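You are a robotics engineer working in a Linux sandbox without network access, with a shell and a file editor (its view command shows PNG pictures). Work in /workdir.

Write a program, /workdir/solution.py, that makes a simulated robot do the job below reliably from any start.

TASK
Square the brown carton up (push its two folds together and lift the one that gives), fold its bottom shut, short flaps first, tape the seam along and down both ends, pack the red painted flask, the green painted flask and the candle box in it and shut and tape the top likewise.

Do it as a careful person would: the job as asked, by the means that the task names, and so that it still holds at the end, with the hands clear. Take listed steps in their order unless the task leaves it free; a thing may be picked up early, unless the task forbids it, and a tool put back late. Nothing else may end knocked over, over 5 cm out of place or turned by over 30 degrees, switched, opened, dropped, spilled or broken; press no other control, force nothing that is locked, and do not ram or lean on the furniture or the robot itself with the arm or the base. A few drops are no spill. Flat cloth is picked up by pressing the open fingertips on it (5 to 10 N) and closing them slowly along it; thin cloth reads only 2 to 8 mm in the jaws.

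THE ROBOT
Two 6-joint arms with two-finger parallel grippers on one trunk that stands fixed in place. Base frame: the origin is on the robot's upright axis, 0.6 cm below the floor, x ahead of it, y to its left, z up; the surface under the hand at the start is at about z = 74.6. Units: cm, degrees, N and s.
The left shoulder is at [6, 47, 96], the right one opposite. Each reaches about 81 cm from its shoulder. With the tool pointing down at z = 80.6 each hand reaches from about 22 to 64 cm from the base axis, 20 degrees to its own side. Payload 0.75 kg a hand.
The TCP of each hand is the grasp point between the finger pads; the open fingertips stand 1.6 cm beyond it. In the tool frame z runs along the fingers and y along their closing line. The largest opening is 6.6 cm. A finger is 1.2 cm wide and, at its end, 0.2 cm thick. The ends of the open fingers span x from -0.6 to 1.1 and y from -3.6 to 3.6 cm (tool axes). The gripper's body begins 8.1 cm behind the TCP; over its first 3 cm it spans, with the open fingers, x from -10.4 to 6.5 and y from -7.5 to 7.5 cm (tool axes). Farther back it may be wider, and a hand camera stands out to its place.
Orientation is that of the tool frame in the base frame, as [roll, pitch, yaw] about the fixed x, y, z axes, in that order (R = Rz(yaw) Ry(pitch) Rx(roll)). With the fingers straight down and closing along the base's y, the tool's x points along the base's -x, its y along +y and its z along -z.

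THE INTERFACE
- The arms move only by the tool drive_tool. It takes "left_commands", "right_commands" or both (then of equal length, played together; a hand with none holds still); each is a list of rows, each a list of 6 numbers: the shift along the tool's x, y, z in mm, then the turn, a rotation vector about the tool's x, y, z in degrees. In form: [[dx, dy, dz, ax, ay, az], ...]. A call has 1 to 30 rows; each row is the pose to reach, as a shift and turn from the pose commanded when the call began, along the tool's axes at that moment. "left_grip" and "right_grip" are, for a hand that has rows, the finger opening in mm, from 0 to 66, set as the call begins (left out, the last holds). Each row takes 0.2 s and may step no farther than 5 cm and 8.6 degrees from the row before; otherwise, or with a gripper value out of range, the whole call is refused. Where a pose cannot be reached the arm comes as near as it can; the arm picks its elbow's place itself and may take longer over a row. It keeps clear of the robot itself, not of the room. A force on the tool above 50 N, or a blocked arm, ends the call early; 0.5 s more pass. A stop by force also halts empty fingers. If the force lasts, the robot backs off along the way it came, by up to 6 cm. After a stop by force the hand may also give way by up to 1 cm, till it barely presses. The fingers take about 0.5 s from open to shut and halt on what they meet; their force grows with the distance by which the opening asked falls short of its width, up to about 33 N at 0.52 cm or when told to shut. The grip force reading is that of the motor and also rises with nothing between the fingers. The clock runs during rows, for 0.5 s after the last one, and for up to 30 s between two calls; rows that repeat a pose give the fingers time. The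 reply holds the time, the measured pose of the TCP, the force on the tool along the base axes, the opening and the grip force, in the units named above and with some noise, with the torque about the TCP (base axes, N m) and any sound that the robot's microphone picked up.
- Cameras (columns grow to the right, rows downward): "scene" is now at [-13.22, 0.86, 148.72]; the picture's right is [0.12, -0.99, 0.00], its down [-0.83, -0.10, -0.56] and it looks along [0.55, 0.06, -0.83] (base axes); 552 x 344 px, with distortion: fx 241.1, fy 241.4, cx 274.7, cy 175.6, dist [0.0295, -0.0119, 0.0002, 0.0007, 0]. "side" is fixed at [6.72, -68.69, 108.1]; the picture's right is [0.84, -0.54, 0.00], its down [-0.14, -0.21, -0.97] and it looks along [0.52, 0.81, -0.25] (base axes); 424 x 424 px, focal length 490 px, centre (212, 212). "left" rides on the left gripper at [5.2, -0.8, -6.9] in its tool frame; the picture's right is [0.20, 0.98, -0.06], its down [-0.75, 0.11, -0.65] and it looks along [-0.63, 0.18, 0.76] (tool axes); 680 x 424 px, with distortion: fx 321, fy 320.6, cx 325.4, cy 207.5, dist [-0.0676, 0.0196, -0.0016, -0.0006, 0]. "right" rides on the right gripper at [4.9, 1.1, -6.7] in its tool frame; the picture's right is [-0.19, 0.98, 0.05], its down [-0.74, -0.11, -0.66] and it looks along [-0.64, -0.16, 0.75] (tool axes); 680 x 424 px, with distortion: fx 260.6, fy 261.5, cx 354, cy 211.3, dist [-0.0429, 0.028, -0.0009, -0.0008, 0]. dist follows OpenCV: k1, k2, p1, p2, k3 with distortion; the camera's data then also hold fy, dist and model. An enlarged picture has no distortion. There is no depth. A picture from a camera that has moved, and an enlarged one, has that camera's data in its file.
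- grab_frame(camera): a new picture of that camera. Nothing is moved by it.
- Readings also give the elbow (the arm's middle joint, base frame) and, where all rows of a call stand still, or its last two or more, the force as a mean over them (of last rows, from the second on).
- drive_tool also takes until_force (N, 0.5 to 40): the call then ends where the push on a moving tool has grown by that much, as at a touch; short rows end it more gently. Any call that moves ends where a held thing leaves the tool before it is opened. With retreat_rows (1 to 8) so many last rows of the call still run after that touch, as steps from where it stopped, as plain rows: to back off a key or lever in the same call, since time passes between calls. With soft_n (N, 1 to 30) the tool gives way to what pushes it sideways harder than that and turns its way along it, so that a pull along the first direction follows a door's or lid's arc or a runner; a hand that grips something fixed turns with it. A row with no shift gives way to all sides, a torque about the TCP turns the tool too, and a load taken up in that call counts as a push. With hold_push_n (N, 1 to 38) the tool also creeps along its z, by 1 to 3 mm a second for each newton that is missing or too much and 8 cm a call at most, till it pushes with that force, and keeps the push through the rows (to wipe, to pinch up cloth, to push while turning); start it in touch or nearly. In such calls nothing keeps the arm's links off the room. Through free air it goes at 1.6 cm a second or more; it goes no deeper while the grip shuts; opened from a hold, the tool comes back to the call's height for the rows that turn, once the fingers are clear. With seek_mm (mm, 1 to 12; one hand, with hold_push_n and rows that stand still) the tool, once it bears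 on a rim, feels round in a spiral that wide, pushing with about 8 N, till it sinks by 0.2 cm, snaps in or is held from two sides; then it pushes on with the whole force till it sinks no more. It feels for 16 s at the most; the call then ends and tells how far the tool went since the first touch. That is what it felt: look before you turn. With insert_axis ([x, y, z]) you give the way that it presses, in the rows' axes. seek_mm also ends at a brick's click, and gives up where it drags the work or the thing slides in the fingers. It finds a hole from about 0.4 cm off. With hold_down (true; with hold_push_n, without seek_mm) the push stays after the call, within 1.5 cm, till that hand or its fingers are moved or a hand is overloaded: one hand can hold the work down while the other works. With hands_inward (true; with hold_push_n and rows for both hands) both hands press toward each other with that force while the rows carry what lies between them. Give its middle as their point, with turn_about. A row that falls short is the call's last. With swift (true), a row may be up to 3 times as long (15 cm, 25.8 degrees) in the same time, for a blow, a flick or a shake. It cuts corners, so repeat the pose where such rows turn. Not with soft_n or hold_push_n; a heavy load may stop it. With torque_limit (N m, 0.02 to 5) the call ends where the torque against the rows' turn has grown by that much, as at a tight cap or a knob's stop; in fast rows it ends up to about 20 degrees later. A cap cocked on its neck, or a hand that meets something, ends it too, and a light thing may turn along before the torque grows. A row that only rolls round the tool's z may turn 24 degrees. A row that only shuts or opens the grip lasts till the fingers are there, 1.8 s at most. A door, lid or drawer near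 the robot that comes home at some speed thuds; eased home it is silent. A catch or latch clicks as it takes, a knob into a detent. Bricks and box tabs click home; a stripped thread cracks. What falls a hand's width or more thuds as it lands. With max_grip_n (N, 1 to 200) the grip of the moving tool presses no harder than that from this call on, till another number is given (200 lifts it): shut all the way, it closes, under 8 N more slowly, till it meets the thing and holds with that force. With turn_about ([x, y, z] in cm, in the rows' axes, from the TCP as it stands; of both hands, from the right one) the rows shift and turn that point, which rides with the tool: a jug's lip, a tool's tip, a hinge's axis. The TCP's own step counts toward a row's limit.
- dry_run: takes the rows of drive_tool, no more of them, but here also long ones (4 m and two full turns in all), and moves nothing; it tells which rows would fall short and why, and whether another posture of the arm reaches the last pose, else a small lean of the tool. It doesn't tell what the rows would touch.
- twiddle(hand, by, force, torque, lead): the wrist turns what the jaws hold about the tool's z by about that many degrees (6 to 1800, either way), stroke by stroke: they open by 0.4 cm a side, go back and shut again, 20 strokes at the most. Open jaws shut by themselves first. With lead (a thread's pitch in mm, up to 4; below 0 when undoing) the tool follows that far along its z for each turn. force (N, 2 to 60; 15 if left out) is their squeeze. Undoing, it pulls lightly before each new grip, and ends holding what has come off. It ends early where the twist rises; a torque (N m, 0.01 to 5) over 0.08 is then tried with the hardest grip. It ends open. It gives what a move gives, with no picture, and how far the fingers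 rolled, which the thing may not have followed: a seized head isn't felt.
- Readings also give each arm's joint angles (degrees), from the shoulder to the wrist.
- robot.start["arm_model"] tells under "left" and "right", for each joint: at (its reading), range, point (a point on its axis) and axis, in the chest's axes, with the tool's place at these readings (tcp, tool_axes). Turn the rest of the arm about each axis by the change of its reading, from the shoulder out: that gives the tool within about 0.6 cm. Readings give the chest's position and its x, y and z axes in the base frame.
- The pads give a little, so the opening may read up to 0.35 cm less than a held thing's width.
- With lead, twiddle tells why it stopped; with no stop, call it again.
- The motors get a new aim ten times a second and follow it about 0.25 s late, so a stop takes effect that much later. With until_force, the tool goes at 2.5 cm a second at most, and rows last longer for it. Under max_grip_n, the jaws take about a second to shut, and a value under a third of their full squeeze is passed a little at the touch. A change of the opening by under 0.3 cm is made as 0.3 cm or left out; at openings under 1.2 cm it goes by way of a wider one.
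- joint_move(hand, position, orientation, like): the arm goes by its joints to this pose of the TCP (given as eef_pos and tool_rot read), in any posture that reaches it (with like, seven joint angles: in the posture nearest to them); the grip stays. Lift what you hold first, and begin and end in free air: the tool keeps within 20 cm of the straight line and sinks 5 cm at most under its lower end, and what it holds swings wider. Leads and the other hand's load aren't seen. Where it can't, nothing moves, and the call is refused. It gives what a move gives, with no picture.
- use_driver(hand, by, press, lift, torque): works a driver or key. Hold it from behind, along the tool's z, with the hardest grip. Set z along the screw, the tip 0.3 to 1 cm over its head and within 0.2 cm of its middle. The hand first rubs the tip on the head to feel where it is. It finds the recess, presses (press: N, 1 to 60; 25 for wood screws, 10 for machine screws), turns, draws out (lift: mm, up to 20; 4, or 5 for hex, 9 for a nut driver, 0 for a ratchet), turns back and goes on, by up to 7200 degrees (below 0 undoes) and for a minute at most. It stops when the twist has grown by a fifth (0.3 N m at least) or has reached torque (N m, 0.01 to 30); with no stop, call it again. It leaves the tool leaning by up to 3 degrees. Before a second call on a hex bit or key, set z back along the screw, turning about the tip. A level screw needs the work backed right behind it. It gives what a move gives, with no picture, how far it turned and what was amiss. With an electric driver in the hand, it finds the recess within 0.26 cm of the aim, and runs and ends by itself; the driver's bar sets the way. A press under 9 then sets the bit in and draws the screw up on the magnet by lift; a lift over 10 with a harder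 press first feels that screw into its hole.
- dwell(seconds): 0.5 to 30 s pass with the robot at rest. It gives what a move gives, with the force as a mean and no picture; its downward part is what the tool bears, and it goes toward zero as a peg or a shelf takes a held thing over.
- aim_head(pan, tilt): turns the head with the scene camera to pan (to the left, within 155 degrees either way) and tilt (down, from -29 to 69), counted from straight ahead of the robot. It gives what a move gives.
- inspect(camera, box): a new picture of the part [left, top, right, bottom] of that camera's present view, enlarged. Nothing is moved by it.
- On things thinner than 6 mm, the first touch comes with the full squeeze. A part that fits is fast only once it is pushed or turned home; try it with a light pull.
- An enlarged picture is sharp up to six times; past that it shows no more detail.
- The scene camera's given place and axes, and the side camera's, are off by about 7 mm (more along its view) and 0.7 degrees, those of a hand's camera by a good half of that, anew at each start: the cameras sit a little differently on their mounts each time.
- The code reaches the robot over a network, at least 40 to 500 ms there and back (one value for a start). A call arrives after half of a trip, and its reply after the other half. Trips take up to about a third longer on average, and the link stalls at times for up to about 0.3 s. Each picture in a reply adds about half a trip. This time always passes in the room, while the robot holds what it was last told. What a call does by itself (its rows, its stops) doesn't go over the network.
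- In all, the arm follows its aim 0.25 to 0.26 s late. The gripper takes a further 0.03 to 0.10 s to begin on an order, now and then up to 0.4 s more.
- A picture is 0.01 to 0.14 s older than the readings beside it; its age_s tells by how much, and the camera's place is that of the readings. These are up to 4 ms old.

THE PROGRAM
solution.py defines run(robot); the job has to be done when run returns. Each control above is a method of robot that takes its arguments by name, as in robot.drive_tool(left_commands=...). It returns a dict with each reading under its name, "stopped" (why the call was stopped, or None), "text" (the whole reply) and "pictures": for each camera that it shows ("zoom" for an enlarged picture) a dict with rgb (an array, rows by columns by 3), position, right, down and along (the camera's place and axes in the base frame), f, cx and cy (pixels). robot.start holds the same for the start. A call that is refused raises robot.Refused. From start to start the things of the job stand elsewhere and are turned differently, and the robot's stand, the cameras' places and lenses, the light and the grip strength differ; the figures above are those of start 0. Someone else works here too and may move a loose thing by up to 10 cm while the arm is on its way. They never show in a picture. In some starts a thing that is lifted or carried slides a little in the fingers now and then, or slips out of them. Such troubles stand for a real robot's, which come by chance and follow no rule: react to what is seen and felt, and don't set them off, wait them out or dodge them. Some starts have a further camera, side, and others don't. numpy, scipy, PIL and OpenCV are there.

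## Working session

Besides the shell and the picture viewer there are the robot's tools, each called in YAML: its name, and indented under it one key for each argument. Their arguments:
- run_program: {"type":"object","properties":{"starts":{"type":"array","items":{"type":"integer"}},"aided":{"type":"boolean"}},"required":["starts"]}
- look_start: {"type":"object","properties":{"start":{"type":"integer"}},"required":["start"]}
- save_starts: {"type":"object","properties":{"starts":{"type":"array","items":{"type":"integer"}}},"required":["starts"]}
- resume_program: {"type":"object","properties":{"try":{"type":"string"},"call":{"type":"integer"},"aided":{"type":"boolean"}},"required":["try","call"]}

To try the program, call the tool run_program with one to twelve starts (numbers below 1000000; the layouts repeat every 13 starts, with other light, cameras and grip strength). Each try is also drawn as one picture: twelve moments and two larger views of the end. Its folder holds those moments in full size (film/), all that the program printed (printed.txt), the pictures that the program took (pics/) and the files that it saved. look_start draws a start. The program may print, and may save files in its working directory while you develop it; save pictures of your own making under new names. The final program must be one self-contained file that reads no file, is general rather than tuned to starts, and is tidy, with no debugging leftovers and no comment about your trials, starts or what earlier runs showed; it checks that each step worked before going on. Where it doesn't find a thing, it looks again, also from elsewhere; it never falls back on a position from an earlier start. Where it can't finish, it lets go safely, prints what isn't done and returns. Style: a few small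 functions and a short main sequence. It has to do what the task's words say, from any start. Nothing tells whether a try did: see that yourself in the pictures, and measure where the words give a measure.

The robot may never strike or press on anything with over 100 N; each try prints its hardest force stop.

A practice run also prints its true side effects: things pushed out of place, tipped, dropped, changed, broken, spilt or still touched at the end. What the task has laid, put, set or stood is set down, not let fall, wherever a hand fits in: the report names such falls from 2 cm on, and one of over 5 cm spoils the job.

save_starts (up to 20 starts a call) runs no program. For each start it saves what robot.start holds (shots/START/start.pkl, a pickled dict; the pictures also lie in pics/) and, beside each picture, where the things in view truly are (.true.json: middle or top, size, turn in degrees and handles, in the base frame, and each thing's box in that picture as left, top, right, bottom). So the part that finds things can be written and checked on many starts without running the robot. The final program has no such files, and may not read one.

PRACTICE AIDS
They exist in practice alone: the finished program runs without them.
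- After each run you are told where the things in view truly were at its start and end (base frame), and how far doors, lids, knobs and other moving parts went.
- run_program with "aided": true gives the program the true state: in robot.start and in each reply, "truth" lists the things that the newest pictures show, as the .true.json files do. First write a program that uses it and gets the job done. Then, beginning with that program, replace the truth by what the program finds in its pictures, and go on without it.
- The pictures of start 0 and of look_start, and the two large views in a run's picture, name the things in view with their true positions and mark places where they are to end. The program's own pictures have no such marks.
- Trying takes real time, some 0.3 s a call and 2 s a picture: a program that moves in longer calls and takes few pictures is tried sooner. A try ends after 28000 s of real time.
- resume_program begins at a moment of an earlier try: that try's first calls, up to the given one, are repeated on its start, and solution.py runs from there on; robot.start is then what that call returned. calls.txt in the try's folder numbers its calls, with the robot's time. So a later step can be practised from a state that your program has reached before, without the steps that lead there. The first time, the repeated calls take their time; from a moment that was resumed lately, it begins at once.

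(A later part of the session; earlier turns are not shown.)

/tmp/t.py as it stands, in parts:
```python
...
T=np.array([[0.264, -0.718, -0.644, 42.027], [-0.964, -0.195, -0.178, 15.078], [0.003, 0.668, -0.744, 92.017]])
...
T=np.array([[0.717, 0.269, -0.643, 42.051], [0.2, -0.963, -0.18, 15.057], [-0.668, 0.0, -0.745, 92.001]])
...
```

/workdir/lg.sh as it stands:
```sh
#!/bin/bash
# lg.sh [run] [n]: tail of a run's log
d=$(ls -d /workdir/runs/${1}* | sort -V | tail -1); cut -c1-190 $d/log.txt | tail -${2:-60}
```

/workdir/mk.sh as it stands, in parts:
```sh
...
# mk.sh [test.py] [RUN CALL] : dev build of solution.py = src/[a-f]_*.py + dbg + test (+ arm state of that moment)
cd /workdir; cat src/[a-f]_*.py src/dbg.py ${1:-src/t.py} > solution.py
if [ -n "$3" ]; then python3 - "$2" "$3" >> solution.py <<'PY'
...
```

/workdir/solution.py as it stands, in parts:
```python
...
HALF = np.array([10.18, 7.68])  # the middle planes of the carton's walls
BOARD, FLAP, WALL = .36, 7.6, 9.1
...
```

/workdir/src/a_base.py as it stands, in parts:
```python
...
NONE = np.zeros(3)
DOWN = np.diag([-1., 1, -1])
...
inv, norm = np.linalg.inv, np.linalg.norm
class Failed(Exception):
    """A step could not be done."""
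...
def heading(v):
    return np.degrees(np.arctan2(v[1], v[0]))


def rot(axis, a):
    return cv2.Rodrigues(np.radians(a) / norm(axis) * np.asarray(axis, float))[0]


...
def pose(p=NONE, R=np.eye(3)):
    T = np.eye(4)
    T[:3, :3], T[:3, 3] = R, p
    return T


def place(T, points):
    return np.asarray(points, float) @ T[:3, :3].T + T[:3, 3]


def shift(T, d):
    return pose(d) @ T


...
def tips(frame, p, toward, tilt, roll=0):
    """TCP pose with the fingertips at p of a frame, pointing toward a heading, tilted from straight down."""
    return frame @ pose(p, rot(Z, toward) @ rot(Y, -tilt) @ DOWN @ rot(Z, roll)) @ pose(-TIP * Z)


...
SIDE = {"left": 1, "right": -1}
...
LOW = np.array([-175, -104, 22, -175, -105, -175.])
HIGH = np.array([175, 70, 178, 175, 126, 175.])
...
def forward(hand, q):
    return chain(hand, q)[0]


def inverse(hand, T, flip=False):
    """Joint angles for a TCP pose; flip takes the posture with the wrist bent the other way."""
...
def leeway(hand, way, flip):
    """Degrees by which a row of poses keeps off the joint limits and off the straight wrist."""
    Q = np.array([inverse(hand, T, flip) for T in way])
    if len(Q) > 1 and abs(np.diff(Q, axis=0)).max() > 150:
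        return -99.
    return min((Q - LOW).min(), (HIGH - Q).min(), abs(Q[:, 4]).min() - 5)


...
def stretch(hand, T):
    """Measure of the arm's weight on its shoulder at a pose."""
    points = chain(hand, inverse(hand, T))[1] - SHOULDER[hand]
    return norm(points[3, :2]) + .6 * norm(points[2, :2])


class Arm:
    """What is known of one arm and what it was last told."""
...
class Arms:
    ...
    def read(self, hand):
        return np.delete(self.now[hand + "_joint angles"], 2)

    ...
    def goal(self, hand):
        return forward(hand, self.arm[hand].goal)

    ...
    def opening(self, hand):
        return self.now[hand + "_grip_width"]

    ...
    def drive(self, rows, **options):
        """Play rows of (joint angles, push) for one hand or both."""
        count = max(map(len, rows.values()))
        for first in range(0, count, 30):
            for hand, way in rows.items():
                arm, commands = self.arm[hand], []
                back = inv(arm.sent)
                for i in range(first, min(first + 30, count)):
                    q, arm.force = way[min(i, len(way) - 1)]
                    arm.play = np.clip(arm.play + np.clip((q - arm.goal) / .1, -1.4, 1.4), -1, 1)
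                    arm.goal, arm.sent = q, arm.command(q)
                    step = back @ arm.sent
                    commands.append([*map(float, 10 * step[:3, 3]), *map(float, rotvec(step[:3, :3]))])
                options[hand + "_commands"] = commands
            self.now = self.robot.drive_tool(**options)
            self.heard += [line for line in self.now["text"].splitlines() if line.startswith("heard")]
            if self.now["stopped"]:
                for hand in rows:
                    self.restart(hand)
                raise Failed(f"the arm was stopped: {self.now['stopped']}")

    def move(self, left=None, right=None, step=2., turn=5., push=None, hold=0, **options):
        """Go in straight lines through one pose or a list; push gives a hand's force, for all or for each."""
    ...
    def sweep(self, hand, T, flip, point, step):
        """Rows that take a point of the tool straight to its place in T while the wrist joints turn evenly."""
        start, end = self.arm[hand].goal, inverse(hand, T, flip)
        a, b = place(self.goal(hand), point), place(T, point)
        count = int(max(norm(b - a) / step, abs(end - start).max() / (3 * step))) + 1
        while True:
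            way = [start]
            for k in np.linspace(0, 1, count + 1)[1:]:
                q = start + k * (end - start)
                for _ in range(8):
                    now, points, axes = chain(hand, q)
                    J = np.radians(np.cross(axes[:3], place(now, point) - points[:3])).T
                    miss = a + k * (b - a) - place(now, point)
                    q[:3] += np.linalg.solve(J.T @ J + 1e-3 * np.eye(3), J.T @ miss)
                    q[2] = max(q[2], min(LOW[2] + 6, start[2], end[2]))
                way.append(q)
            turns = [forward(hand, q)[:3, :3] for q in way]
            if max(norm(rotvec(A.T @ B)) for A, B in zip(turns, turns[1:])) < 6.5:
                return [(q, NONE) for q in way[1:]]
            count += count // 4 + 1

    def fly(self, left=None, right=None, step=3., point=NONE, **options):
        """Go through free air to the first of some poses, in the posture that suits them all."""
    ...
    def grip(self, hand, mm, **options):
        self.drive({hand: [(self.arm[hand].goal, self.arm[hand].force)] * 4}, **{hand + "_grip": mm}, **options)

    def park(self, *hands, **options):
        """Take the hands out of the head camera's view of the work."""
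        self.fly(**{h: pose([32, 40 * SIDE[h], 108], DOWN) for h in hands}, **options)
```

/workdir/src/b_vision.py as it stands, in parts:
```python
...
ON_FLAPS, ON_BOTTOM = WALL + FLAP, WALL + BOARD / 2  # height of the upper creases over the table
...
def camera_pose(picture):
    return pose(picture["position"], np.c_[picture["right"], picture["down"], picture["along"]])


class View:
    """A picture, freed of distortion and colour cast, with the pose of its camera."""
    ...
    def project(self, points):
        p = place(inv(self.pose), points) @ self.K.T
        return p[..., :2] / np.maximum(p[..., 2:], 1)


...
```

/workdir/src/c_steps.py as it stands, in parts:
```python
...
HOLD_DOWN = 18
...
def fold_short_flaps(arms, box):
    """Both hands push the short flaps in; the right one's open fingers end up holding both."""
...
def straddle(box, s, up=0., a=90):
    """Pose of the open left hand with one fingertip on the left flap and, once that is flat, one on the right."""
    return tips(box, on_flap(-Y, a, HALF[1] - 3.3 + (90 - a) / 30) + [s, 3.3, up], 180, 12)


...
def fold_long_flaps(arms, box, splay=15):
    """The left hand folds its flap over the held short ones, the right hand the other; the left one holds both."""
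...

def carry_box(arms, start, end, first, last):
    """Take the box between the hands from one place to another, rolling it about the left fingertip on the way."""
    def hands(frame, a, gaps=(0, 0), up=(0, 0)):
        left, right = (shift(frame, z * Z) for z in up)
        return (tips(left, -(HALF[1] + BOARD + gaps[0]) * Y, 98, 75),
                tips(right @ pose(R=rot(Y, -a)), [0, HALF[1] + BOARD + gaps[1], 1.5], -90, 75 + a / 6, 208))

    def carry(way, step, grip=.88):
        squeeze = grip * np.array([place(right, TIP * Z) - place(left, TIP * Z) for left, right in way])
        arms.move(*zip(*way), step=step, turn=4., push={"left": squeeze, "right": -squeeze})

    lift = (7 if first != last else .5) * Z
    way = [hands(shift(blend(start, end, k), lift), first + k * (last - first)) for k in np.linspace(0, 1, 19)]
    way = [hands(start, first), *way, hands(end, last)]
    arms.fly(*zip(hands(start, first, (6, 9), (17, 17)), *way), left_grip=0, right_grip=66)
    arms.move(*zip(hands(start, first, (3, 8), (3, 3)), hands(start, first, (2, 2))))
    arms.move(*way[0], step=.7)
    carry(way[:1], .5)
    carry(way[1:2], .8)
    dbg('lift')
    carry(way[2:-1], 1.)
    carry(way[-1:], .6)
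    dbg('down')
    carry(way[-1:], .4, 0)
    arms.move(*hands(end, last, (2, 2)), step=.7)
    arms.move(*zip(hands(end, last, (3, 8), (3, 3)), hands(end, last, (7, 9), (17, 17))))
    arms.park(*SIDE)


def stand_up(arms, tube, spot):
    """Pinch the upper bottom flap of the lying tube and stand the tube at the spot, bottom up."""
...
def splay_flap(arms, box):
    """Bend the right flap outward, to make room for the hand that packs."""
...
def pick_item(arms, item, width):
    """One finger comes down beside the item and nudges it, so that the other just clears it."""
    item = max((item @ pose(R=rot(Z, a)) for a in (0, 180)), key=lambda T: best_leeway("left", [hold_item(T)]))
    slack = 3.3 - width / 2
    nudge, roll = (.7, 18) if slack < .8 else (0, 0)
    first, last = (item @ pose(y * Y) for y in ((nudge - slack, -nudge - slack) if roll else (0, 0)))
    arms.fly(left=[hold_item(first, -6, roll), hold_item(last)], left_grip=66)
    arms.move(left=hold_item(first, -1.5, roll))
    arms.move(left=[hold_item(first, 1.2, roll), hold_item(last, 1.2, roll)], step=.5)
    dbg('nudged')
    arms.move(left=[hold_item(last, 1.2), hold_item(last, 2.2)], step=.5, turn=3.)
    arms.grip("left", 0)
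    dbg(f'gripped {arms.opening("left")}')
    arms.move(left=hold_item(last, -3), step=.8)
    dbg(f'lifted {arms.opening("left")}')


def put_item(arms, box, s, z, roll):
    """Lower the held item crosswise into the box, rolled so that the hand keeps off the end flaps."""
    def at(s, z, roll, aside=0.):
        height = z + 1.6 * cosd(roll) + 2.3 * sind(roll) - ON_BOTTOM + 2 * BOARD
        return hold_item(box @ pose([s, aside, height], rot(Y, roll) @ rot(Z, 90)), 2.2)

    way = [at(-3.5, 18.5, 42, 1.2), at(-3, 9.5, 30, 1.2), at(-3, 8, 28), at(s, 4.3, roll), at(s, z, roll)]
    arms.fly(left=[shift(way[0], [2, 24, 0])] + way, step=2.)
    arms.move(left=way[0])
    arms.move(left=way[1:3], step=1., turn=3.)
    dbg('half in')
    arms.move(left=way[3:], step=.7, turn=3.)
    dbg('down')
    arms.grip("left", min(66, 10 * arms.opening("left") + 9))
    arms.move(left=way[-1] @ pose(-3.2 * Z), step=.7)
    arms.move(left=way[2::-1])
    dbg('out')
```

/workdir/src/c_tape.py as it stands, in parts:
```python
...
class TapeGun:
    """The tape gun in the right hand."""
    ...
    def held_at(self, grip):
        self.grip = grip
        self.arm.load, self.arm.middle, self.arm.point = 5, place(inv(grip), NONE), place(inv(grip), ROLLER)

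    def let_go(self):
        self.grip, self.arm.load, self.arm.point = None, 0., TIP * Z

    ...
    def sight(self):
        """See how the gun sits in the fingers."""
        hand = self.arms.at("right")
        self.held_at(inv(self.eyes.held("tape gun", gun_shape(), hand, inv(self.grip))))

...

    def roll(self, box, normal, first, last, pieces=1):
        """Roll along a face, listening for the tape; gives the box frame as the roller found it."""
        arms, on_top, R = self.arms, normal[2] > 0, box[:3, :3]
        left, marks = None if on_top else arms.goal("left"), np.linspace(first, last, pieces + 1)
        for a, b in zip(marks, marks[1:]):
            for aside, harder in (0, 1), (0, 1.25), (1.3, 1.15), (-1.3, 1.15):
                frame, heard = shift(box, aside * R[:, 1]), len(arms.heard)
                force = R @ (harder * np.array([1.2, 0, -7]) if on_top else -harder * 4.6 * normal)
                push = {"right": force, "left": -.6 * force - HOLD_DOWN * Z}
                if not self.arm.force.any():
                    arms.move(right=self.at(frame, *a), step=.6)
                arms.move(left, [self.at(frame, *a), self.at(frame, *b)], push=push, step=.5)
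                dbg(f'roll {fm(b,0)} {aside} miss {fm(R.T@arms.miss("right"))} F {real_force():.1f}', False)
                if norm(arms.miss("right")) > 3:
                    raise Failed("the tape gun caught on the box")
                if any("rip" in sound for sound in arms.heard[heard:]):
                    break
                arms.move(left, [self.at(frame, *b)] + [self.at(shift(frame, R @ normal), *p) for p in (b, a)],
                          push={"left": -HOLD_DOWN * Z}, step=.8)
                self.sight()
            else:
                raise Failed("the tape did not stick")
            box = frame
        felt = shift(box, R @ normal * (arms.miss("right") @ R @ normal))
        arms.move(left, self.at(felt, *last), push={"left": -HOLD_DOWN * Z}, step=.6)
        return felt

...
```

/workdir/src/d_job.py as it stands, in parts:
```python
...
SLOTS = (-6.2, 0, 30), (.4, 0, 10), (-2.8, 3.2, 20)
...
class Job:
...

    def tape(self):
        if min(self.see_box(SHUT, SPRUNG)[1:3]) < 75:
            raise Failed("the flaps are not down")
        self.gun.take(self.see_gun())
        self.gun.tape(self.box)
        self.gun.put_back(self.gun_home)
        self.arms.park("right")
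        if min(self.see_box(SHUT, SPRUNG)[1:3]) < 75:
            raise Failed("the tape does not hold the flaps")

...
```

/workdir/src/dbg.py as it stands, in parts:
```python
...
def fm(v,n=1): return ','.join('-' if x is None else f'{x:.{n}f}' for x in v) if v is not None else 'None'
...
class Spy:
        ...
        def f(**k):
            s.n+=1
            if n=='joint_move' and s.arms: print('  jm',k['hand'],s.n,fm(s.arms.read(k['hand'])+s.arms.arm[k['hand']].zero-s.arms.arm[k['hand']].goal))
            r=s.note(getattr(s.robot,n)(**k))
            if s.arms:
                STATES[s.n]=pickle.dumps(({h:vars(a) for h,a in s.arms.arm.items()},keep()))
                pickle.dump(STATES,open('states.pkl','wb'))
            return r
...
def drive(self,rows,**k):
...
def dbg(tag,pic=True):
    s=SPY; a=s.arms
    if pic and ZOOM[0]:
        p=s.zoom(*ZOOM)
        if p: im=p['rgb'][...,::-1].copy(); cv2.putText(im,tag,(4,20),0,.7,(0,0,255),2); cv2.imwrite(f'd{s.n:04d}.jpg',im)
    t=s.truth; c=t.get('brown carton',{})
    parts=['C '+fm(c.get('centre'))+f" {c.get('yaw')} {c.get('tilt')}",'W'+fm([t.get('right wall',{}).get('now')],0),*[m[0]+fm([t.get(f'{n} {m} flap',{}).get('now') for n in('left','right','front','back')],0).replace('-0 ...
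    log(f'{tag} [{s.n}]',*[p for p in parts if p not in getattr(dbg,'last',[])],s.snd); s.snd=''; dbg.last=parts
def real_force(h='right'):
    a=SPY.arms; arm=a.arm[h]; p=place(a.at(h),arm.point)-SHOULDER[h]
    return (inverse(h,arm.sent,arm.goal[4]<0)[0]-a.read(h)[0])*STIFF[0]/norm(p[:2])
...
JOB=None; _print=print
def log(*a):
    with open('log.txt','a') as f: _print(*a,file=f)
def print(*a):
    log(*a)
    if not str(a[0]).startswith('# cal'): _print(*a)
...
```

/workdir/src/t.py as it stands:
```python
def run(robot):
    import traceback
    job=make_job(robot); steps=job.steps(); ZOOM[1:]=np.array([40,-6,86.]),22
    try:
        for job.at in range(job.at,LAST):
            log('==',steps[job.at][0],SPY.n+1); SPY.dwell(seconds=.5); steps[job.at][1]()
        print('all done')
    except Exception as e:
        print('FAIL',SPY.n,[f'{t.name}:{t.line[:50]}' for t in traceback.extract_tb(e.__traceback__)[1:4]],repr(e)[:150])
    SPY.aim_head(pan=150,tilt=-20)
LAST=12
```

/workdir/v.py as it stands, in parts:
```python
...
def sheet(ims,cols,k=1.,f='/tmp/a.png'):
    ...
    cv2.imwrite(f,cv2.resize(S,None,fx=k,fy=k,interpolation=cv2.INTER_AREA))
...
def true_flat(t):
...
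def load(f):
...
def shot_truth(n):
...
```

View /tmp/a.png

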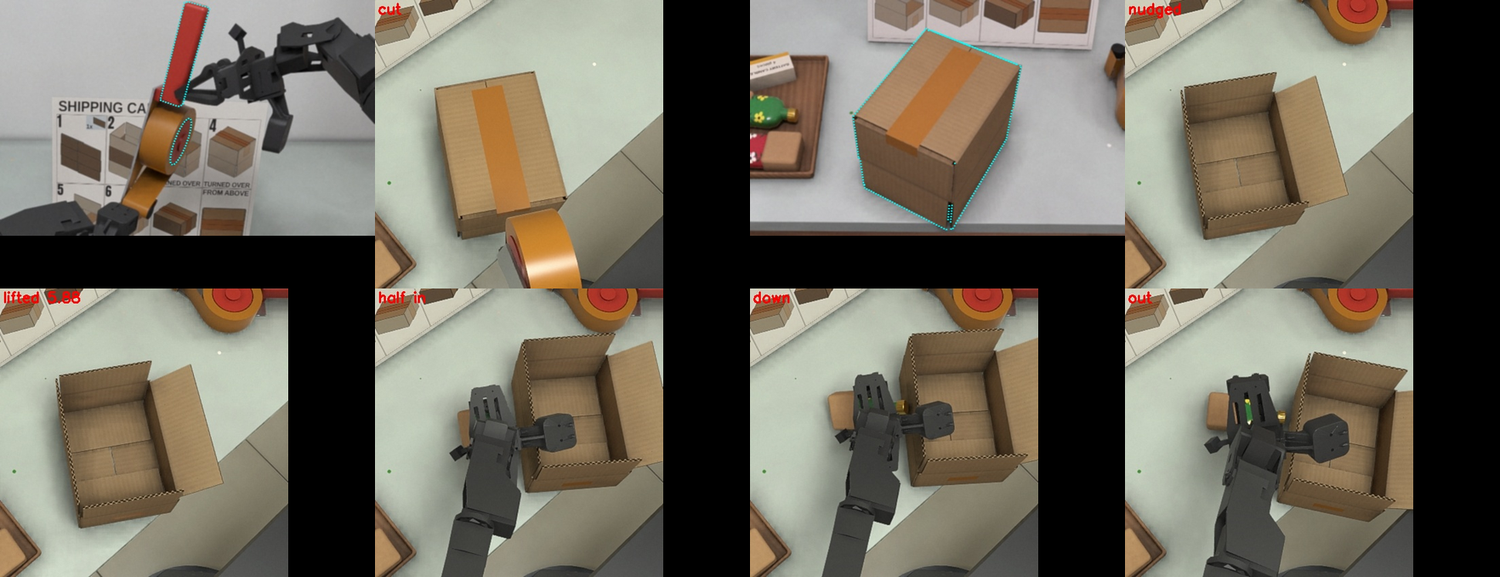

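```bash
cd /workdir; python3 - <<'E'
s=open('src/c_tape.py').read()
a=s.index('    def roll(self'); b=s.index('    def tape(self')
s=s[:a]+'''    def press(self, box, normal, spot, push):
        """Set the roller on a face and follow it till it bears with the push; gives the box frame as felt."""
        arms, felt = self.arms, box
        for _ in range(5):
            arms.move(arms.goal("left") if "left" in push else None, self.at(felt, *spot), push=push, step=.5)
            miss = arms.miss("right") @ normal
            felt = shift(felt, miss * normal)
            if norm(felt - box) > 4 or norm(arms.miss("right")) > 3.5:
                break
            if abs(miss) < .35:
                return felt
        raise Failed("the roller does not bear on the box")

    def roll(self, box, normal, first, last, pieces=1):
        """Roll along a face, listening for the tape to run; gives the box frame as the roller found it."""
        arms, on_top, R = self.arms, normal[2] > 0, box[:3, :3]
        marks, normal = np.linspace(first, last, pieces + 1), R @ normal

        def lift(*spots):
            way = [self.at(frame, *spots[0])] + [self.at(shift(frame, 1.5 * normal), *p) for p in spots]
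            arms.move(None if on_top else arms.goal("left"), way, push={"left": -HOLD_DOWN * Z}, step=.7)

        for a, b in zip(marks, marks[1:]):
            for aside, harder in (0, 1), (0, 1.25), (1.3, 1.15), (-1.3, 1.15):
                frame, heard = shift(box, aside * R[:, 1]), len(arms.heard)
                force = harder * (R @ [1.2, 0, -7] if on_top else -4.4 * normal)
                push = {"right": force} if on_top else {"right": force, "left": -.6 * force - HOLD_DOWN * Z}
                if not self.arm.force.any():
                    arms.move(right=self.at(frame, *a), step=.6)
                    frame = self.press(frame, normal, a, push)
                frame = self.press(frame, normal, b, push)
                dbg(f'roll {fm(b,0)} {aside} felt {fm(R.T@(frame-JOB.box)[:3,3])} miss {fm(R.T@arms.miss("right"))} F {real_force():.1f}', False)
                if "rip" in arms.heard[heard:]:
                    break
                lift(b, a)
                self.sight()
            else:
                raise Failed("the tape did not stick")
            box = frame
        lift(last)
        return box

    def tape(self, box):
        """One strip from the far end wall along the seam and down the near one; tells whether it is unbroken."""
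        def hover(*points):
            arms.move(right=[self.at(felt, *p) for p in points], step=.8)

        arms, felt = self.arms, box
        end, top, foot, along, ahead = HALF[0] + BOARD / 2 + 1.2, BOARD / 2 + 1.2, -3.9, -15, 60
        back = next((a for a in range(-42, -20, 2) if stretch("right", self.at(box, -end, foot, a)) < 65), -20)
        arms.fly(right=[self.at(box, *p) for p in [(-end - 3, 5, along), (-end, foot, back), (9, top, along)]], step=2.)
        self.sight()
        hover((-end - 2, foot, back))
        self.roll(box, -X, (-end, foot, back), (-end, .2, back))
        heard = len(arms.heard)
        hover((-end - .5, top + 1.5, along), (-8.3, top + 1.5, along))
        felt = self.roll(box, Z, (-8.3, top, along), (.3, top, along), 3)
        lift_left(arms, box)
        felt = self.roll(felt, Z, (.3, top, along), (8.5, top, along), 3)
        arms.drive({"right": arms.sweep("right", self.at(felt, end + 1.2, top + 1, ahead), True, self.arm.point, 1.)})
        hover((end + 1.2, -.8, ahead))
        dbg('corner')
        hold_down(arms, tips(box, [3, -3.5, BOARD / 2], 165, 14))
        corner = len(arms.heard)
        self.roll(felt, X, (end, -.8, ahead), (end, foot - .5, ahead))
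        hover((end + 2, foot, ahead))
        lift_left(arms, box)
        hover((end + 6, top + 6, 45))
        dbg('cut')
        return "snap" not in arms.heard[heard:corner + 1]
'''
open('src/c_tape.py','w').write(s)

s=open('src/a_base.py').read()
s=s.replace('''self.heard += [line for line in self.now["text"].splitlines() if line.startswith("heard")]''','''self.heard += re.findall(r"\\w+", " ".join(re.findall(r"^heard:(.*)", self.now["text"], re.M)))''')
s="import re\n"+s
s=s.replace('''        count = max(map(len, rows.values()))
''','''        count = max(map(len, rows.values()))
        if any(((q < LOW - 7) | (q > HIGH + 7)).any() for way in rows.values() for q, _ in way):
            raise Failed("the place is out of reach")
''')
s=s.replace("        while True:\n            way = [start]","        while count < 200:\n            way = [start]").replace("            count += count // 4 + 1\n","            count += count // 4 + 1\n        raise Failed(\"the place is out of reach\")\n")
open('src/a_base.py','w').write(s)

s=open('src/c_steps.py').read()
s=s.replace('''def carry_box(''','''def hold_down(arms, T):
    arms.fly(left=[shift(T, 8 * Z), T], left_grip=66)
    arms.move(left=[T, T], push={"left": [NONE, -HOLD_DOWN * Z]}, step=.8)


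def lift_left(arms, box):
    arms.move(left=[shift(arms.goal("left"), box[:3, :3] @ d) for d in (NONE, 2 * Z, [2, -2, 6])], step=1.2)
    arms.park("left")


def carry_box(''')
s=s.replace("""    dbg(f'lifted {arms.opening("left")}')""","""    dbg(f'lifted {arms.opening("left")} {inhand()}')""")
s=s.replace("at(-3.5, 18.5, 42, 1.2)","at(-3.5, 20.5, 46, 1.2)").replace("""    arms.move(left=way[0])
    arms.move(left=way[1:3]""","""    arms.move(left=way[0])
    dbg(f'above {inhand()}')
    arms.move(left=way[1:3]""")
s=s.replace("""    dbg(f'gripped {arms.opening("left")}')
""","""    arms.arm["left"].load = 2.
""").replace("""    dbg('down')
    arms.grip("left", min""","""    dbg('down')
    arms.arm["left"].load = 0.
    arms.grip("left", min""")
open('src/c_steps.py','w').write(s)

s=open('src/dbg.py').read()
s=s.replace("""return 'slip '+fm(place(M,g['centre']))+f" g{a.opening('right')}\"""","""d=place(M,g['centre'])-place(M,g['handles'][0]); return 'slip '+fm(place(M,g['centre']))+f" {heading(d)-11.5:.0f} g{a.opening('right')}\"""")
s+='''
def inhand():
    SPY.grab_frame(camera='left'); T=SPY.arms.at('left'); t=min([v for k,v in SPY.truth.items() if 'flask' in k or 'candle' in k],key=lambda v:norm(v['centre']-T[:3,3]))
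    return f"in {fm(place(inv(T),t['centre']))} tilt {t['tilt']} low {t['foot_top_z'][0]-JOB.spot[2,3]:.1f}"
'''
open('src/dbg.py','w').write(s)
s=open('src/d_job.py').read()
s=s.replace("        self.gun.tape(self.box)\n","        log('whole',self.gun.tape(self.box))\n")
open('src/d_job.py','w').write(s)
E
./mk.sh src/t.py 079 214; sed -i 's/for job.at in range(job.at,LAST)/for job.at in range(job.at+1,LAST)/' solution.py
```

```text
(no output)
```

resume_program:
  try: "079_start8"
  call: 214
  aided: true

```text
start 8: the program ran to its end; ended at 528 s after 24 calls; force stops 1, the hardest at 50 N; side effects: carton back bottom is still touched; carton front bottom is still touched; tape gun is still touched; picture: runs/083_start8/film.png
truly, at the start (base frame, cm): brown carton middle [47.0, -7.4, 74.0], turned -95.0 degrees; red painted flask middle [42.3, 24.7, 76.0], turned 86.0 degrees; brown carton inside top [43.0, -7.0, 81.7], turned -95.0 degrees; green painted flask middle [50.5, 26.2, 76.0], turned -99.0 degrees; candle box middle [59.6, 25.7, 75.9], turned 111.0 degrees; brown carton left bottom flap middle [39.2, -4.2, 74.7], turned to 0.0 degrees (shut 90.0, open 0.0); brown carton front bottom flap middle [38.6, -6.7, 74.0], turned to 0.0 degrees (shut 90.0, open 0.0); brown carton back bottom flap middle [37.4, -21.6, 74.9], turned to 0.0 degrees (shut 90.0, open 0.0); brown carton left wall middle [47.2, -4.9, 74.7], turned to 2.0 degrees (shut 90.0, open 0.0); order tray middle [51.3, 25.8, 74.7], turned -90.0 degrees; brown carton back wall middle [45.7, -22.3, 74.9], turned to 178.0 degrees (shut 90.0, open 0.0); brown carton left top flap middle [55.2, -5.6, 74.7], turned to 0.0 degrees (shut 90.0, open 0.0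); brown carton front top flap middle [55.3, -8.1, 74.0], turned to 0.0 degrees (shut 90.0, open 0.0); brown carton back top flap middle [54.1, -23.0, 74.9], turned to 0.0 degrees (shut 90.0, open 0.0); red tape gun middle [49.1, -42.2, 76.8], turned 50.0 degrees
truly, at the end (base frame, cm): brown carton middle [45.1, 3.1, 86.0], turned 149.0 degrees; red painted flask middle [42.3, 24.7, 76.0], turned 86.0 degrees; brown carton inside top [41.2, -3.5, 90.0], turned 149.0 degrees; green painted flask middle [50.5, 26.2, 76.0], turned -99.0 degrees; candle box middle [59.6, 25.7, 75.9], turned 111.0 degrees; brown carton right bottom flap middle [35.8, -0.3, 90.2], turned to 89.6 degrees (shut 90.0, open 0.0); red tape gun middle [61.0, -14.2, 98.5], turned 159.0 degrees; brown carton right wall middle [32.5, 1.6, 86.0], turned to 90.2 degrees (shut 90.0, open 0.0); brown carton front bottom flap middle [43.2, -0.2, 90.7], turned to 88.7 degrees (shut 90.0, open 0.0); brown carton back bottom flap middle [39.3, -6.9, 90.7], turned to 88.8 degrees (shut 90.0, open 0.0); brown carton back wall middle [37.4, -10.2, 86.0], turned to 89.8 degrees (shut 90.0, open 0.0); brown carton left bottom flap middle [46.7, -6.8, 90.2], turned to 89.6 degrees (shut 90.0, open 0.0); brown carton right top flap middle [32.5, 1.7, 78.0], turned to 0.0 degrees (shut 90.0, open 0.0); brown carton left wall middle [50.0, -8.7, 86.0], turned to 90.2 degrees (shut 90.0, open 0.0); brown carton front top flap middle [45.1, 3.1, 77.6], turned to -0.1 degrees (shut 90.0, open 0.0); brown carton back top flap middle [37.4, -10.1, 77.6], turned to 0.3 degrees (shut 90.0, open 0.0)
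truly, parts that move: brown carton left bottom flap turns from 90 (shut) to 0 (open) degrees: 0 at the start, 0 to 90 on the way, 89.6 at the end; brown carton front bottom flap turns from 90 (shut) to 0 (open) degrees: 0 at the start, 0 to 90.3 on the way, 88.7 at the end; brown carton back bottom flap turns from 90 (shut) to 0 (open) degrees: 0 at the start, 0 to 90.3 on the way, 88.8 at the end; brown carton left wall turns from 90 (shut) to 0 (open) degrees: 2 at the start, 2 to 90.2 on the way, 90.2 at the end; brown carton back wall turns from 90 (shut) to 0 (open) degrees: 178 at the start, 89.8 to 178 on the way, 89.8 at the end; brown carton left top flap turns from 90 (shut) to 0 (open) degrees: 0 at the start, 0 to 0 on the way, -0 at the end; brown carton front top flap turns from 90 (shut) to 0 (open) degrees: 0 at the start, -0.1 to 0 on the way, -0.1 at the end; brown carton back top flap turns from 90 (shut) to 0 (open) degrees: 0 at the start, 0 to 0.3 on the way, 0.3 at the end
  STOPPED 237 stopped in row 6 (right hand): the force on the tool passed its limit at 50 N (the readings are from after the stop); the commande
FAIL 237 ["tape:log('whole',self.gun.tape(self.box))", 'tape:hover((-end - .5, top + 1.5, along), (-8.3, top + ', 'hover:arms.move(right=[self.at(felt, *p) for p in points'] Failed('the arm was stopped: stopped in row 6 (right hand): the force on the tool passed its limit at 50 N (the readings are from after the stop); the
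```

```bash
cd /workdir; ./lg.sh "" 120 | sed -E 's/ [lr]-?[0-9]\.[0-9],-?[0-9]\.[0-9],-?0\.[0-9]//g'
```

```text
== tape 218
# box [220] 40.9,-3.3,90.8 150 (91,90,90,90) s0.93
# tape gun [222] 48.5,-42.1,77.0 49 () s0.89
# tape gun-0.7,0.0,-0.2,0.2,6.7,-0.1 [231] 60.9,-14.7,108.3 121 () s0.55
roll -12,0,-24 0 felt 0.7,0.0,0.0 miss 0.3,-0.1,0.2 F 4.3 [235] C 45.1,3.1,86.0 149.0 90 W90 b90,90,90,90 t0,0,0,0 slip 0.1,0.9,-0.3 1 g2.21  rip rip
  STOPPED 237 stopped in row 6 (right hand): the force on the tool passed its limit at 50 N (the readings are from after the stop); the commande
FAIL 237 ["tape:log('whole',self.gun.tape(self.box))", 'tape:hover((-end - .5, top + 1.5, along), (-8.3, top + ', 'hover:arms.move(right=[self.at(felt, *p) for p in points'] Failed('the arm 
```

```bash
cd /workdir; cat > /tmp/k1.py <<'E'
exec(open('/workdir/v.py').read())
class A: arm={'right':Arm('right')}
g=TapeGun(A,None)
def row(box,p):
    T=g.at(box,*p); q=inverse('right',T); return f"{q[2]:.0f}/{stretch('right',T):.0f}/{leeway('right',[T],False):.0f},{leeway('right',[T],True):.0f}"
e=11.56
for lean in(27,37):
  g.grip=pose([-3.9,-1.87,-.5],rot(Y,-lean)@DOWN)
  for x,y,az in((41,-3.3,147),(41,-3.3,150),(36,-3.3,150),(41,-7,147),(41,-10,143),(38,-7,150)):
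    for z in(91,83.5):
      box=pose([x,y,z],rot(Z,az))
      print(lean,x,y,az,z,*[row(box,p) for p in[(-e-3,5,-15),(-e-2,-3.9,-24),(-e-1.5,.2,-24),(-8.3,1.4,-15),(8.5,1.4,-15),(e+1,2.4,60),(e,-4.4,60)]])
E
python3 /tmp/k1.py; sed -n '/^def pick_item/,$p' src/c_steps.py | head -0
```

```text
27 41 -3.3 147 91 60/60/38,38 70/64/36,36 66/63/39,39 79/55/36,36 96/45/16,16 80/60/36,41 86/60/37,37
27 41 -3.3 147 83.5 72/61/41,41 76/65/31,31 74/64/35,35 88/56/31,31 104/47/11,11 85/61/35,35 88/62/28,28
27 41 -3.3 150 91 53/63/31,31 63/66/33,33 59/65/35,35 75/57/40,40 95/46/19,19 86/57/39,45 92/58/40,40
27 41 -3.3 150 83.5 67/63/38,38 69/67/28,28 68/66/31,31 84/58/35,35 104/47/15,15 91/59/38,38 94/60/31,31
27 36 -3.3 150 91 71/55/46,46 80/59/43,43 77/58/45,45 88/50/35,35 103/40/14,14 84/58/38,43 90/58/39,39
27 36 -3.3 150 83.5 83/56/40,40 86/61/37,37 84/59/41,41 97/51/31,31 112/42/10,10 89/60/37,37 92/60/31,31
27 41 -7 147 91 64/59/42,42 73/62/38,38 69/61/41,41 83/53/39,39 102/41/18,18 91/55/41,46 97/55/43,43
27 41 -7 147 83.5 76/59/44,44 79/64/33,33 77/62/37,37 92/54/35,35 110/43/15,15 96/56/41,41 98/57/34,34
27 41 -10 143 91 74/54/48,48 82/58/44,44 79/57/46,46 91/48/38,38 107/37/16,16 92/54/42,43 98/55/43,43
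27 41 -10 143 83.5 85/55/42,42 87/60/38,38 86/58/42,42 99/50/34,34 116/39/13,13 97/56/42,42 100/57/34,34
27 38 -7 150 91 69/57/47,47 77/61/41,41 74/59/43,43 87/50/40,40 106/38/19,19 95/52/43,45 101/53/45,45
27 38 -7 150 83.5 80/57/45,45 83/62/35,35 82/61/39,39 96/51/36,36 115/40/16,16 100/54/43,43 103/55/36,36
37 41 -3.3 147 91 43/64/21,21 57/67/32,32 52/66/30,30 68/58/35,39 87/48/17,27 68/64/26,36 76/64/33,33
37 41 -3.3 147 83.5 61/63/38,38 66/68/29,29 63/67/32,32 79/58/39,39 97/49/20,20 74/65/31,31 78/66/25,25
37 41 -3.3 150 91 32/67/10,10 49/69/27,27 42/69/20,20 63/60/36,40 86/48/23,31 75/61/29,39 82/62/36,36
37 41 -3.3 150 83.5 54/66/32,32 59/70/25,25 56/69/28,28 75/60/42,42 96/49/23,23 81/62/35,35 85/63/29,29
37 36 -3.3 150 91 59/59/34,37 70/62/39,39 65/61/40,41 78/53/39,41 94/43/17,28 72/62/29,34 80/62/35,35
37 36 -3.3 150 83.5 73/59/45,45 77/63/35,35 75/62/38,38 88/53/37,37 104/44/17,17 78/63/33,33 83/64/28,28
37 41 -7 147 91 49/62/27,27 62/65/35,35 56/65/34,34 73/55/40,42 93/44/24,31 80/59/32,37 88/59/39,39
37 41 -7 147 83.5 65/62/41,41 69/66/31,31 67/65/34,34 83/56/41,41 103/45/21,21 86/60/38,38 90/61/31,31
37 41 -10 143 91 61/57/38,39 72/61/41,41 68/60/43,42 81/51/42,43 99/40/23,29 81/58/33,34 89/59/40,37
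37 41 -10 143 83.5 75/57/47,47 79/62/36,36 77/61/40,40 91/52/39,39 109/41/19,19 87/60/38,36 91/60/32,32
37 38 -7 150 91 56/60/34,34 67/63/38,38 62/63/39,39 77/53/43,43 97/41/27,31 85/56/34,36 92/57/42,39
37 38 -7 150 83.5 70/60/44,44 74/64/33,33 72/63/37,37 88/54/41,41 107/42/21,21 91/58/40,38 95/59/34,34
```

```bash
cd /workdir; cat > /tmp/k2.py <<'E'
exec(open('/workdir/v.py').read())
ims=[]
for n in range(13):
    r=pickle.load(open(f'/workdir/shots/{n}/start.pkl','rb')); t=shot_truth(n); p=r['pictures']['scene']; v=View(p,camera_pose(p)); F=true_flat(t)
    xs=np.arange(62,15,-.25); ys=np.arange(20,-30,-.25)
    P=np.stack(np.broadcast_arrays(xs[:,None],ys[None],F[2,3]),-1); uv=np.float32(v.project(P))
    im=cv2.remap(v.rgb,uv[...,0],uv[...,1],cv2.INTER_LINEAR)
    b=np.percentile(im[...,2],80,axis=1); i=np.argmax((b[:-4]-b[4:])*(xs[4:]<40)); print(n,'flat %.1f edge %.1f'%(F[0,3],xs[i+2]),end=' | ')
    im=np.uint8(np.clip(im[...,::-1]*190,0,255)); im[i+2,::4]=(0,0,255); ims.append(im)
sheet(ims,7,1)
E
python3 /tmp/k2.py
```

```text
0 flat 49.3 edge 31.2 | 1 flat 38.5 edge 23.5 | 2 flat 45.2 edge 27.8 | 3 flat 39.4 edge 22.8 | 4 flat 37.1 edge 22.0 | 5 flat 48.1 edge 31.2 | 6 flat 44.7 edge 29.0 | 7 flat 37.5 edge 21.5 | 8 flat 46.4 edge 30.5 | 9 flat 42.9 edge 24.0 | 10 flat 42.2 edge 24.0 | 11 flat 43.8 edge 23.5 | 12 flat 42.2 edge 27.8 | 
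```

View /tmp/a.png

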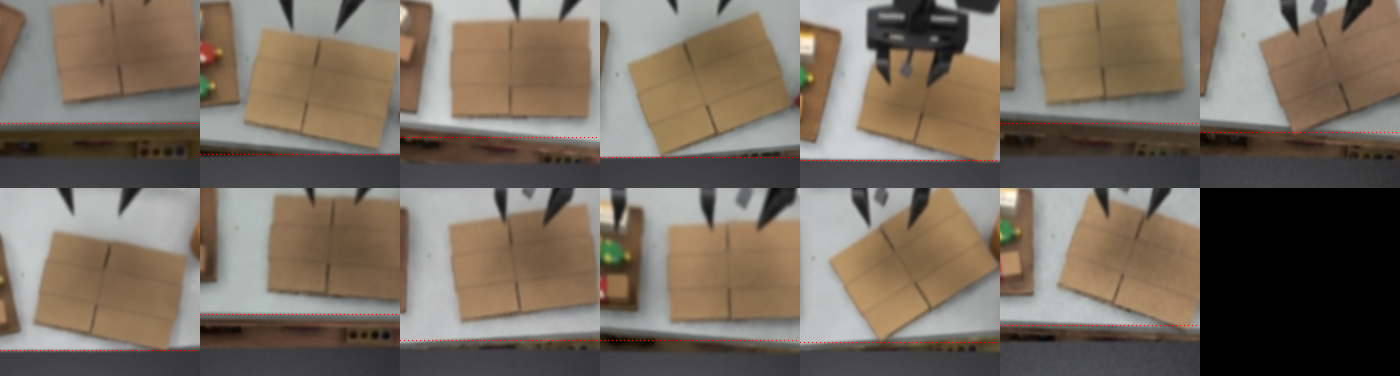

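```bash
cd /workdir; cat > fake2.py <<'E'
exec(open('/workdir/v.py').read())
def dbg(*a,**k): pass
inhand=lambda:''; real_force=lambda:0; items_in=log=dbg
class J: box=np.eye(4)
JOB=J
class FA(Arms):
    def __init__(s):
        s.arm={h:Arm(h) for h in SIDE}; s.heard=[]; s.width=.25; s.robot=s; s.Q={h:[] for h in SIDE}
        for h in SIDE: s.arm[h].goal=inverse(h,pose([32,40*SIDE[h],108],DOWN))
    def dwell(s,**k): pass
    def read(s,h): return s.arm[h].goal
    def opening(s,h): return s.width
    def drive(s,rows,**k):
        s.heard.append('rip')
        for h,w in rows.items():
            s.Q[h]+=[s.arm[h].goal]+[q for q,f in w]; s.arm[h].goal,s.arm[h].force=w[-1]
    def report(s):
        o=''
        for h,Q in s.Q.items():
            if Q:
                Q=np.array(Q); m=np.minimum(Q-LOW,HIGH-Q); m[:,2]=HIGH[2]-Q[:,2]; m=m.min(0); j=abs(np.diff(Q,axis=0)).max()
                o+=f" {h[0]}{m.min():.0f}@{m.argmin()},e{Q[:,2].min():.0f}"+(f",J{j:.0f}" if j>20 else '')+(f",B{Q[:,1].min():.0f}" if Q[:,1].min()<-28 else '')
        s.Q={h:[] for h in SIDE}; return o
def T_(a,name,f):
    try: f(); e=''
    except Failed as x: e='!'
    print(name+e+a.report(),end=' |')
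TapeGun.sight=lambda s:0
E
cat > /tmp/k3.py <<'E'
exec(open('/workdir/fake2.py').read())
for x,y,az,y2,az2 in((42,-8,144,-3.3,146),(42,-10,141,-3.3,143),(37,-8,148,-3.3,150),(37,-6,150,-3.3,152)):
    a=FA(); g=TapeGun(a,None); tb=75; print('\n',x,y,az)
    spot=pose([x,y,tb],rot(Z,az)); box=shift(spot,ON_FLAPS*Z); spot2=pose([min(x,41),y2,tb],rot(Z,az2)); box2=shift(spot2,ON_BOTTOM*Z)
    T_(a,'stand',lambda:stand_up(a,pose([x+2,-10.5,tb+7.9],rot(Z,-90)),spot))
    for b in box,box2:
        T_(a,'short',lambda:fold_short_flaps(a,b)); T_(a,'long',lambda:fold_long_flaps(a,b,15 if b is box else 66))
        for lean in 28,38:
            a.park('right'); hold_down(a,straddle(b,7)); a.report(); g.held_at(pose([-3.9,-1.87,-.5],rot(Y,-lean)@DOWN)); T_(a,'tape',lambda:g.tape(b))
        g.let_go(); a.park(*SIDE); a.report()
        if b is box:
            T_(a,'\nturn',lambda:carry_box(a,shift(box,-8.3*Z),shift(spot2,8.5*Z),0,180)); T_(a,'splay',lambda:splay_flap(a,box2))
            for s in SLOTS: T_(a,'put',lambda:put_item(a,box2,*s))
E
python3 /tmp/k3.py
```

```text
 42 -8 144
stand r33@4,e72 |short l33@4,e84 r33@4,e60 |long! l17@4,e50 r37@1,e65 |Traceback (most recent call last):
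  File "/tmp/k3.py", line 9, in <module>
    a.park('right'); hold_down(a,straddle(b,7)); a.report(); g.held_at(pose([-3.9,-1.87,-.5],rot(Y,-lean)@DOWN)); T_(a,'tape',lambda:g.tape(b))
                     ~~~~~~~~~^^^^^^^^^^^^^^^^^
  File "<string>", line 818, in hold_down
  File "<string>", line 275, in fly
  File "<string>", line 266, in sweep
Failed: the place is out of reach
```

```bash
cd /workdir; cat > /tmp/k4.py <<'E'
exec(open('/workdir/fake2.py').read())
for x,y,az in((41,-3.3,147),(42,-5,145),(42,-6.5,144),(42,-8,144),(37,-8,148)):
    b=pose([x,y,75+16.7],rot(Z,az)); print(x,y,az,'straddle',[round(inverse('left',T)[2]) for T in(straddle(b,7,3,25),straddle(b,7,8),straddle(b,7))],'hold',[round(inverse('left',shift(tips(b,[3,-3.5,.2],165,14),u*Z))[2]) for u in(8,0)], fm(inverse('left',straddle(b,7)),0))
E
python3 /tmp/k4.py
```

```text
41 -3.3 147 straddle [55, 53, 67] hold [47, 62] 60,33,67,-6,70,29
42 -5 145 straddle [45, 43, 59] hold [33, 53] 60,37,59,-5,73,26
42 -6.5 144 straddle [37, 34, 54] hold [13, 46] 60,40,54,-5,75,25
42 -8 144 straddle [23, 15, 47] hold [13, 38] 61,44,47,-5,78,26
37 -8 148 straddle [42, 38, 56] hold [36, 54] 67,39,56,-7,75,36
```

```bash
cd /workdir; sed -i 's/arms.fly(left=\[shift(T, 8 \* Z), T\], left_grip=66)/arms.fly(left=[shift(T, 5 * Z), T], left_grip=66)/' src/c_steps.py; sed -i 's/^for x,y,az,y2,az2 in.*/for x,y,az,y2,az2 in((42,-5,143,-3.3,144),(42,-5,138,-3.3,140),(42,-5,132,-3.3,135),(37,-5,146,-3.3,148),(37,-5,141,-3.3,143)):/' /tmp/k3.py; python3 /tmp/k3.py
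```

```text
 42 -5 143
stand r31@4,e62 |short l33@4,e93 r31@1,e54 |long l16@4,e45 r31@1,e56 |tape l29@1,e42 r21@5,e60 |tape! l33@4,e57 r21@3,e48 |
turn l-1@1,e29 r22@2,e104,B-38 |splay l33@4,e87 r33@4,e60 |put l12@1,e52 |put l14@1,e50 |put l16@1,e52 |short l36@1,e69 r26@1,e61 |long l11@5,e68 r11@5,e61 |tape l30@1,e65 r24@1,e68 |tape l30@1,e65 r20@1,e53 |
 42 -5 138
stand r27@4,e58 |short l33@4,e96 r31@1,e56 |long l9@4,e46 r31@1,e56,J24 |tape! l33@4,e59 r19@3,e72 |tape! l33@4,e59 r13@3,e60 |
turn l-14@1,e13 r14@5,e104,B-38 |splay l33@4,e86 r33@4,e59 |put l12@1,e52 |put l13@1,e50 |put l16@1,e52 |short l38@1,e69 r26@1,e61 |long l12@5,e66 r3@5,e61,J28 |tape l30@1,e64 r19@1,e57 |tape! l33@4,e74 r22@3,e70 |
 42 -5 132
stand r23@4,e53 |short l33@4,e98 r31@1,e56 |long! l-2@4,e24,J53 r5@3,e56,J92 |Traceback (most recent call last):
  File "/tmp/k3.py", line 9, in <module>
    a.park('right'); hold_down(a,straddle(b,7)); a.report(); g.held_at(pose([-3.9,-1.87,-.5],rot(Y,-lean)@DOWN)); T_(a,'tape',lambda:g.tape(b))
                     ~~~~~~~~~^^^^^^^^^^^^^^^^^
  File "<string>", line 818, in hold_down
  File "<string>", line 275, in fly
  File "<string>", line 266, in sweep
Failed: the place is out of reach
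```

```bash
cd /workdir; cat > /tmp/k1.py <<'E'
exec(open('/workdir/fake2.py').read())
g=TapeGun(FA(),None); e=11.56
for x,y,az,z in((42,-5,144,91.7),(41,-3.3,146,83),(37,-5,147,90)):
  for lean in(28,37):
      g.grip=pose([-3.9,-1.87,-.5],rot(Y,-lean)@DOWN); box=pose([x,y,z],rot(Z,az))
      print(x,z,lean,*[fm(inverse('right',g.at(box,*p))[2:],0) for p in[(-e,-3.9,-24),(-e,.2,-24),(-8.3,1.4,-15),(8.5,1.4,-15),(10,3,20),(e+1,2.4,60),(e,-4.4,60)]],sep=' | ')
E
python3 /tmp/k1.py
```

```text
42 | 91.7 | 28 | 77,69,48,119 | 71,64,51,127 | 80,57,42,127 | 96,45,22,146 | 88,-50,33,-145 | 77,-83,61,-141 | 84,-90,59,-129
42 | 91.7 | 37 | 67,55,57,132 | 60,52,61,139 | 70,44,52,141 | 87,30,35,160 | 79,-38,46,-156 | 66,-75,70,-150 | 74,-79,67,-139
41 | 83 | 28 | 81,81,45,103 | 79,75,46,111 | 89,74,35,107 | 104,87,15,102 | 98,-74,25,-117 | 82,-91,60,-127 | 85,-97,60,-116
41 | 83 | 37 | 73,63,50,119 | 70,59,53,126 | 81,54,42,126 | 97,48,23,141 | 91,-51,34,-140 | 72,-80,67,-138 | 76,-84,65,-127
37 | 90 | 28 | 88,75,47,110 | 84,69,49,118 | 92,64,39,119 | 106,53,18,138 | 97,-58,33,-134 | 83,-85,64,-136 | 90,-91,63,-124
37 | 90 | 37 | 80,60,53,124 | 75,56,57,131 | 83,48,48,134 | 98,33,30,157 | 88,-44,44,-148 | 73,-76,72,-144 | 80,-80,69,-133
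```

```bash
cd /workdir; cat > /tmp/k1.py <<'E'
exec(open('/workdir/fake2.py').read())
import traceback
a=FA(); g=TapeGun(a,None); e=11.56
b=pose([42,-5,91.7],rot(Z,143)); hold_down(a,straddle(b,7)); g.held_at(pose([-3.9,-1.87,-.5],rot(Y,-38)@DOWN))
try: g.tape(b)
except Failed: print(traceback.format_exc()[-500:])
Q=np.array(a.Q['right']); print(Q[-1])
start=Q[-1]; T=g.at(b,e+1.2,2.4,60); end=inverse('right',T,True); p=g.arm.point; A,B=place(forward('right',start),p),place(T,p)
for k in np.linspace(0,1,11):
    q=start+k*(end-start); r=least_squares(lambda v:place(forward('right',np.r_[v,q[3:]]),p)-A-k*(B-A),q[:3]); q[:3]=r.x
    G=inv(b)@forward('right',q)@inv(g.grip); print(fm(q,0),round(r.cost,2),'x',fm(G[:3,0]),'z',fm(G[:3,2]))
E
python3 /tmp/k1.py
```

```text
Traceback (most recent call last):
  File "/tmp/k1.py", line 5, in <module>
    try: g.tape(b)
         ~~~~~~^^^
  File "<string>", line 1050, in tape
  File "<string>", line 266, in sweep
Failed: the place is out of reach

[  44.53    8.9    84.14 -153.7   -38.15  -14.61]
45,9,84,-154,-38,-15 0.0 x 0.3,0.0,-1.0 z 0.0,1.0,-0.0
32,13,92,-128,-42,-10 0.0 x 0.7,-0.0,-0.7 z 0.2,0.9,0.2
24,18,108,-102,-45,-6 0.0 x 1.0,-0.2,-0.2 z 0.3,0.8,0.5
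26,21,127,-76,-49,-2 0.0 x 0.8,-0.5,0.3 z 0.1,0.6,0.8
36,20,142,-50,-52,2 0.0 x 0.5,-0.7,0.4 z -0.1,0.5,0.9
51,19,148,-24,-55,6 0.0 x 0.3,-0.8,0.5 z -0.2,0.5,0.9
68,21,148,2,-59,11 0.0 x 0.0,-0.9,0.5 z -0.2,0.5,0.8
84,27,141,28,-62,15 0.0 x -0.2,-0.8,0.5 z -0.3,0.6,0.8
96,34,122,54,-66,19 0.0 x -0.6,-0.7,0.5 z -0.3,0.7,0.6
100,40,90,80,-69,23 0.0 x -0.9,-0.3,0.2 z -0.3,0.9,0.3
93,37,61,106,-73,28 0.0 x -0.9,0.0,-0.5 z 0.0,1.0,0.0
```

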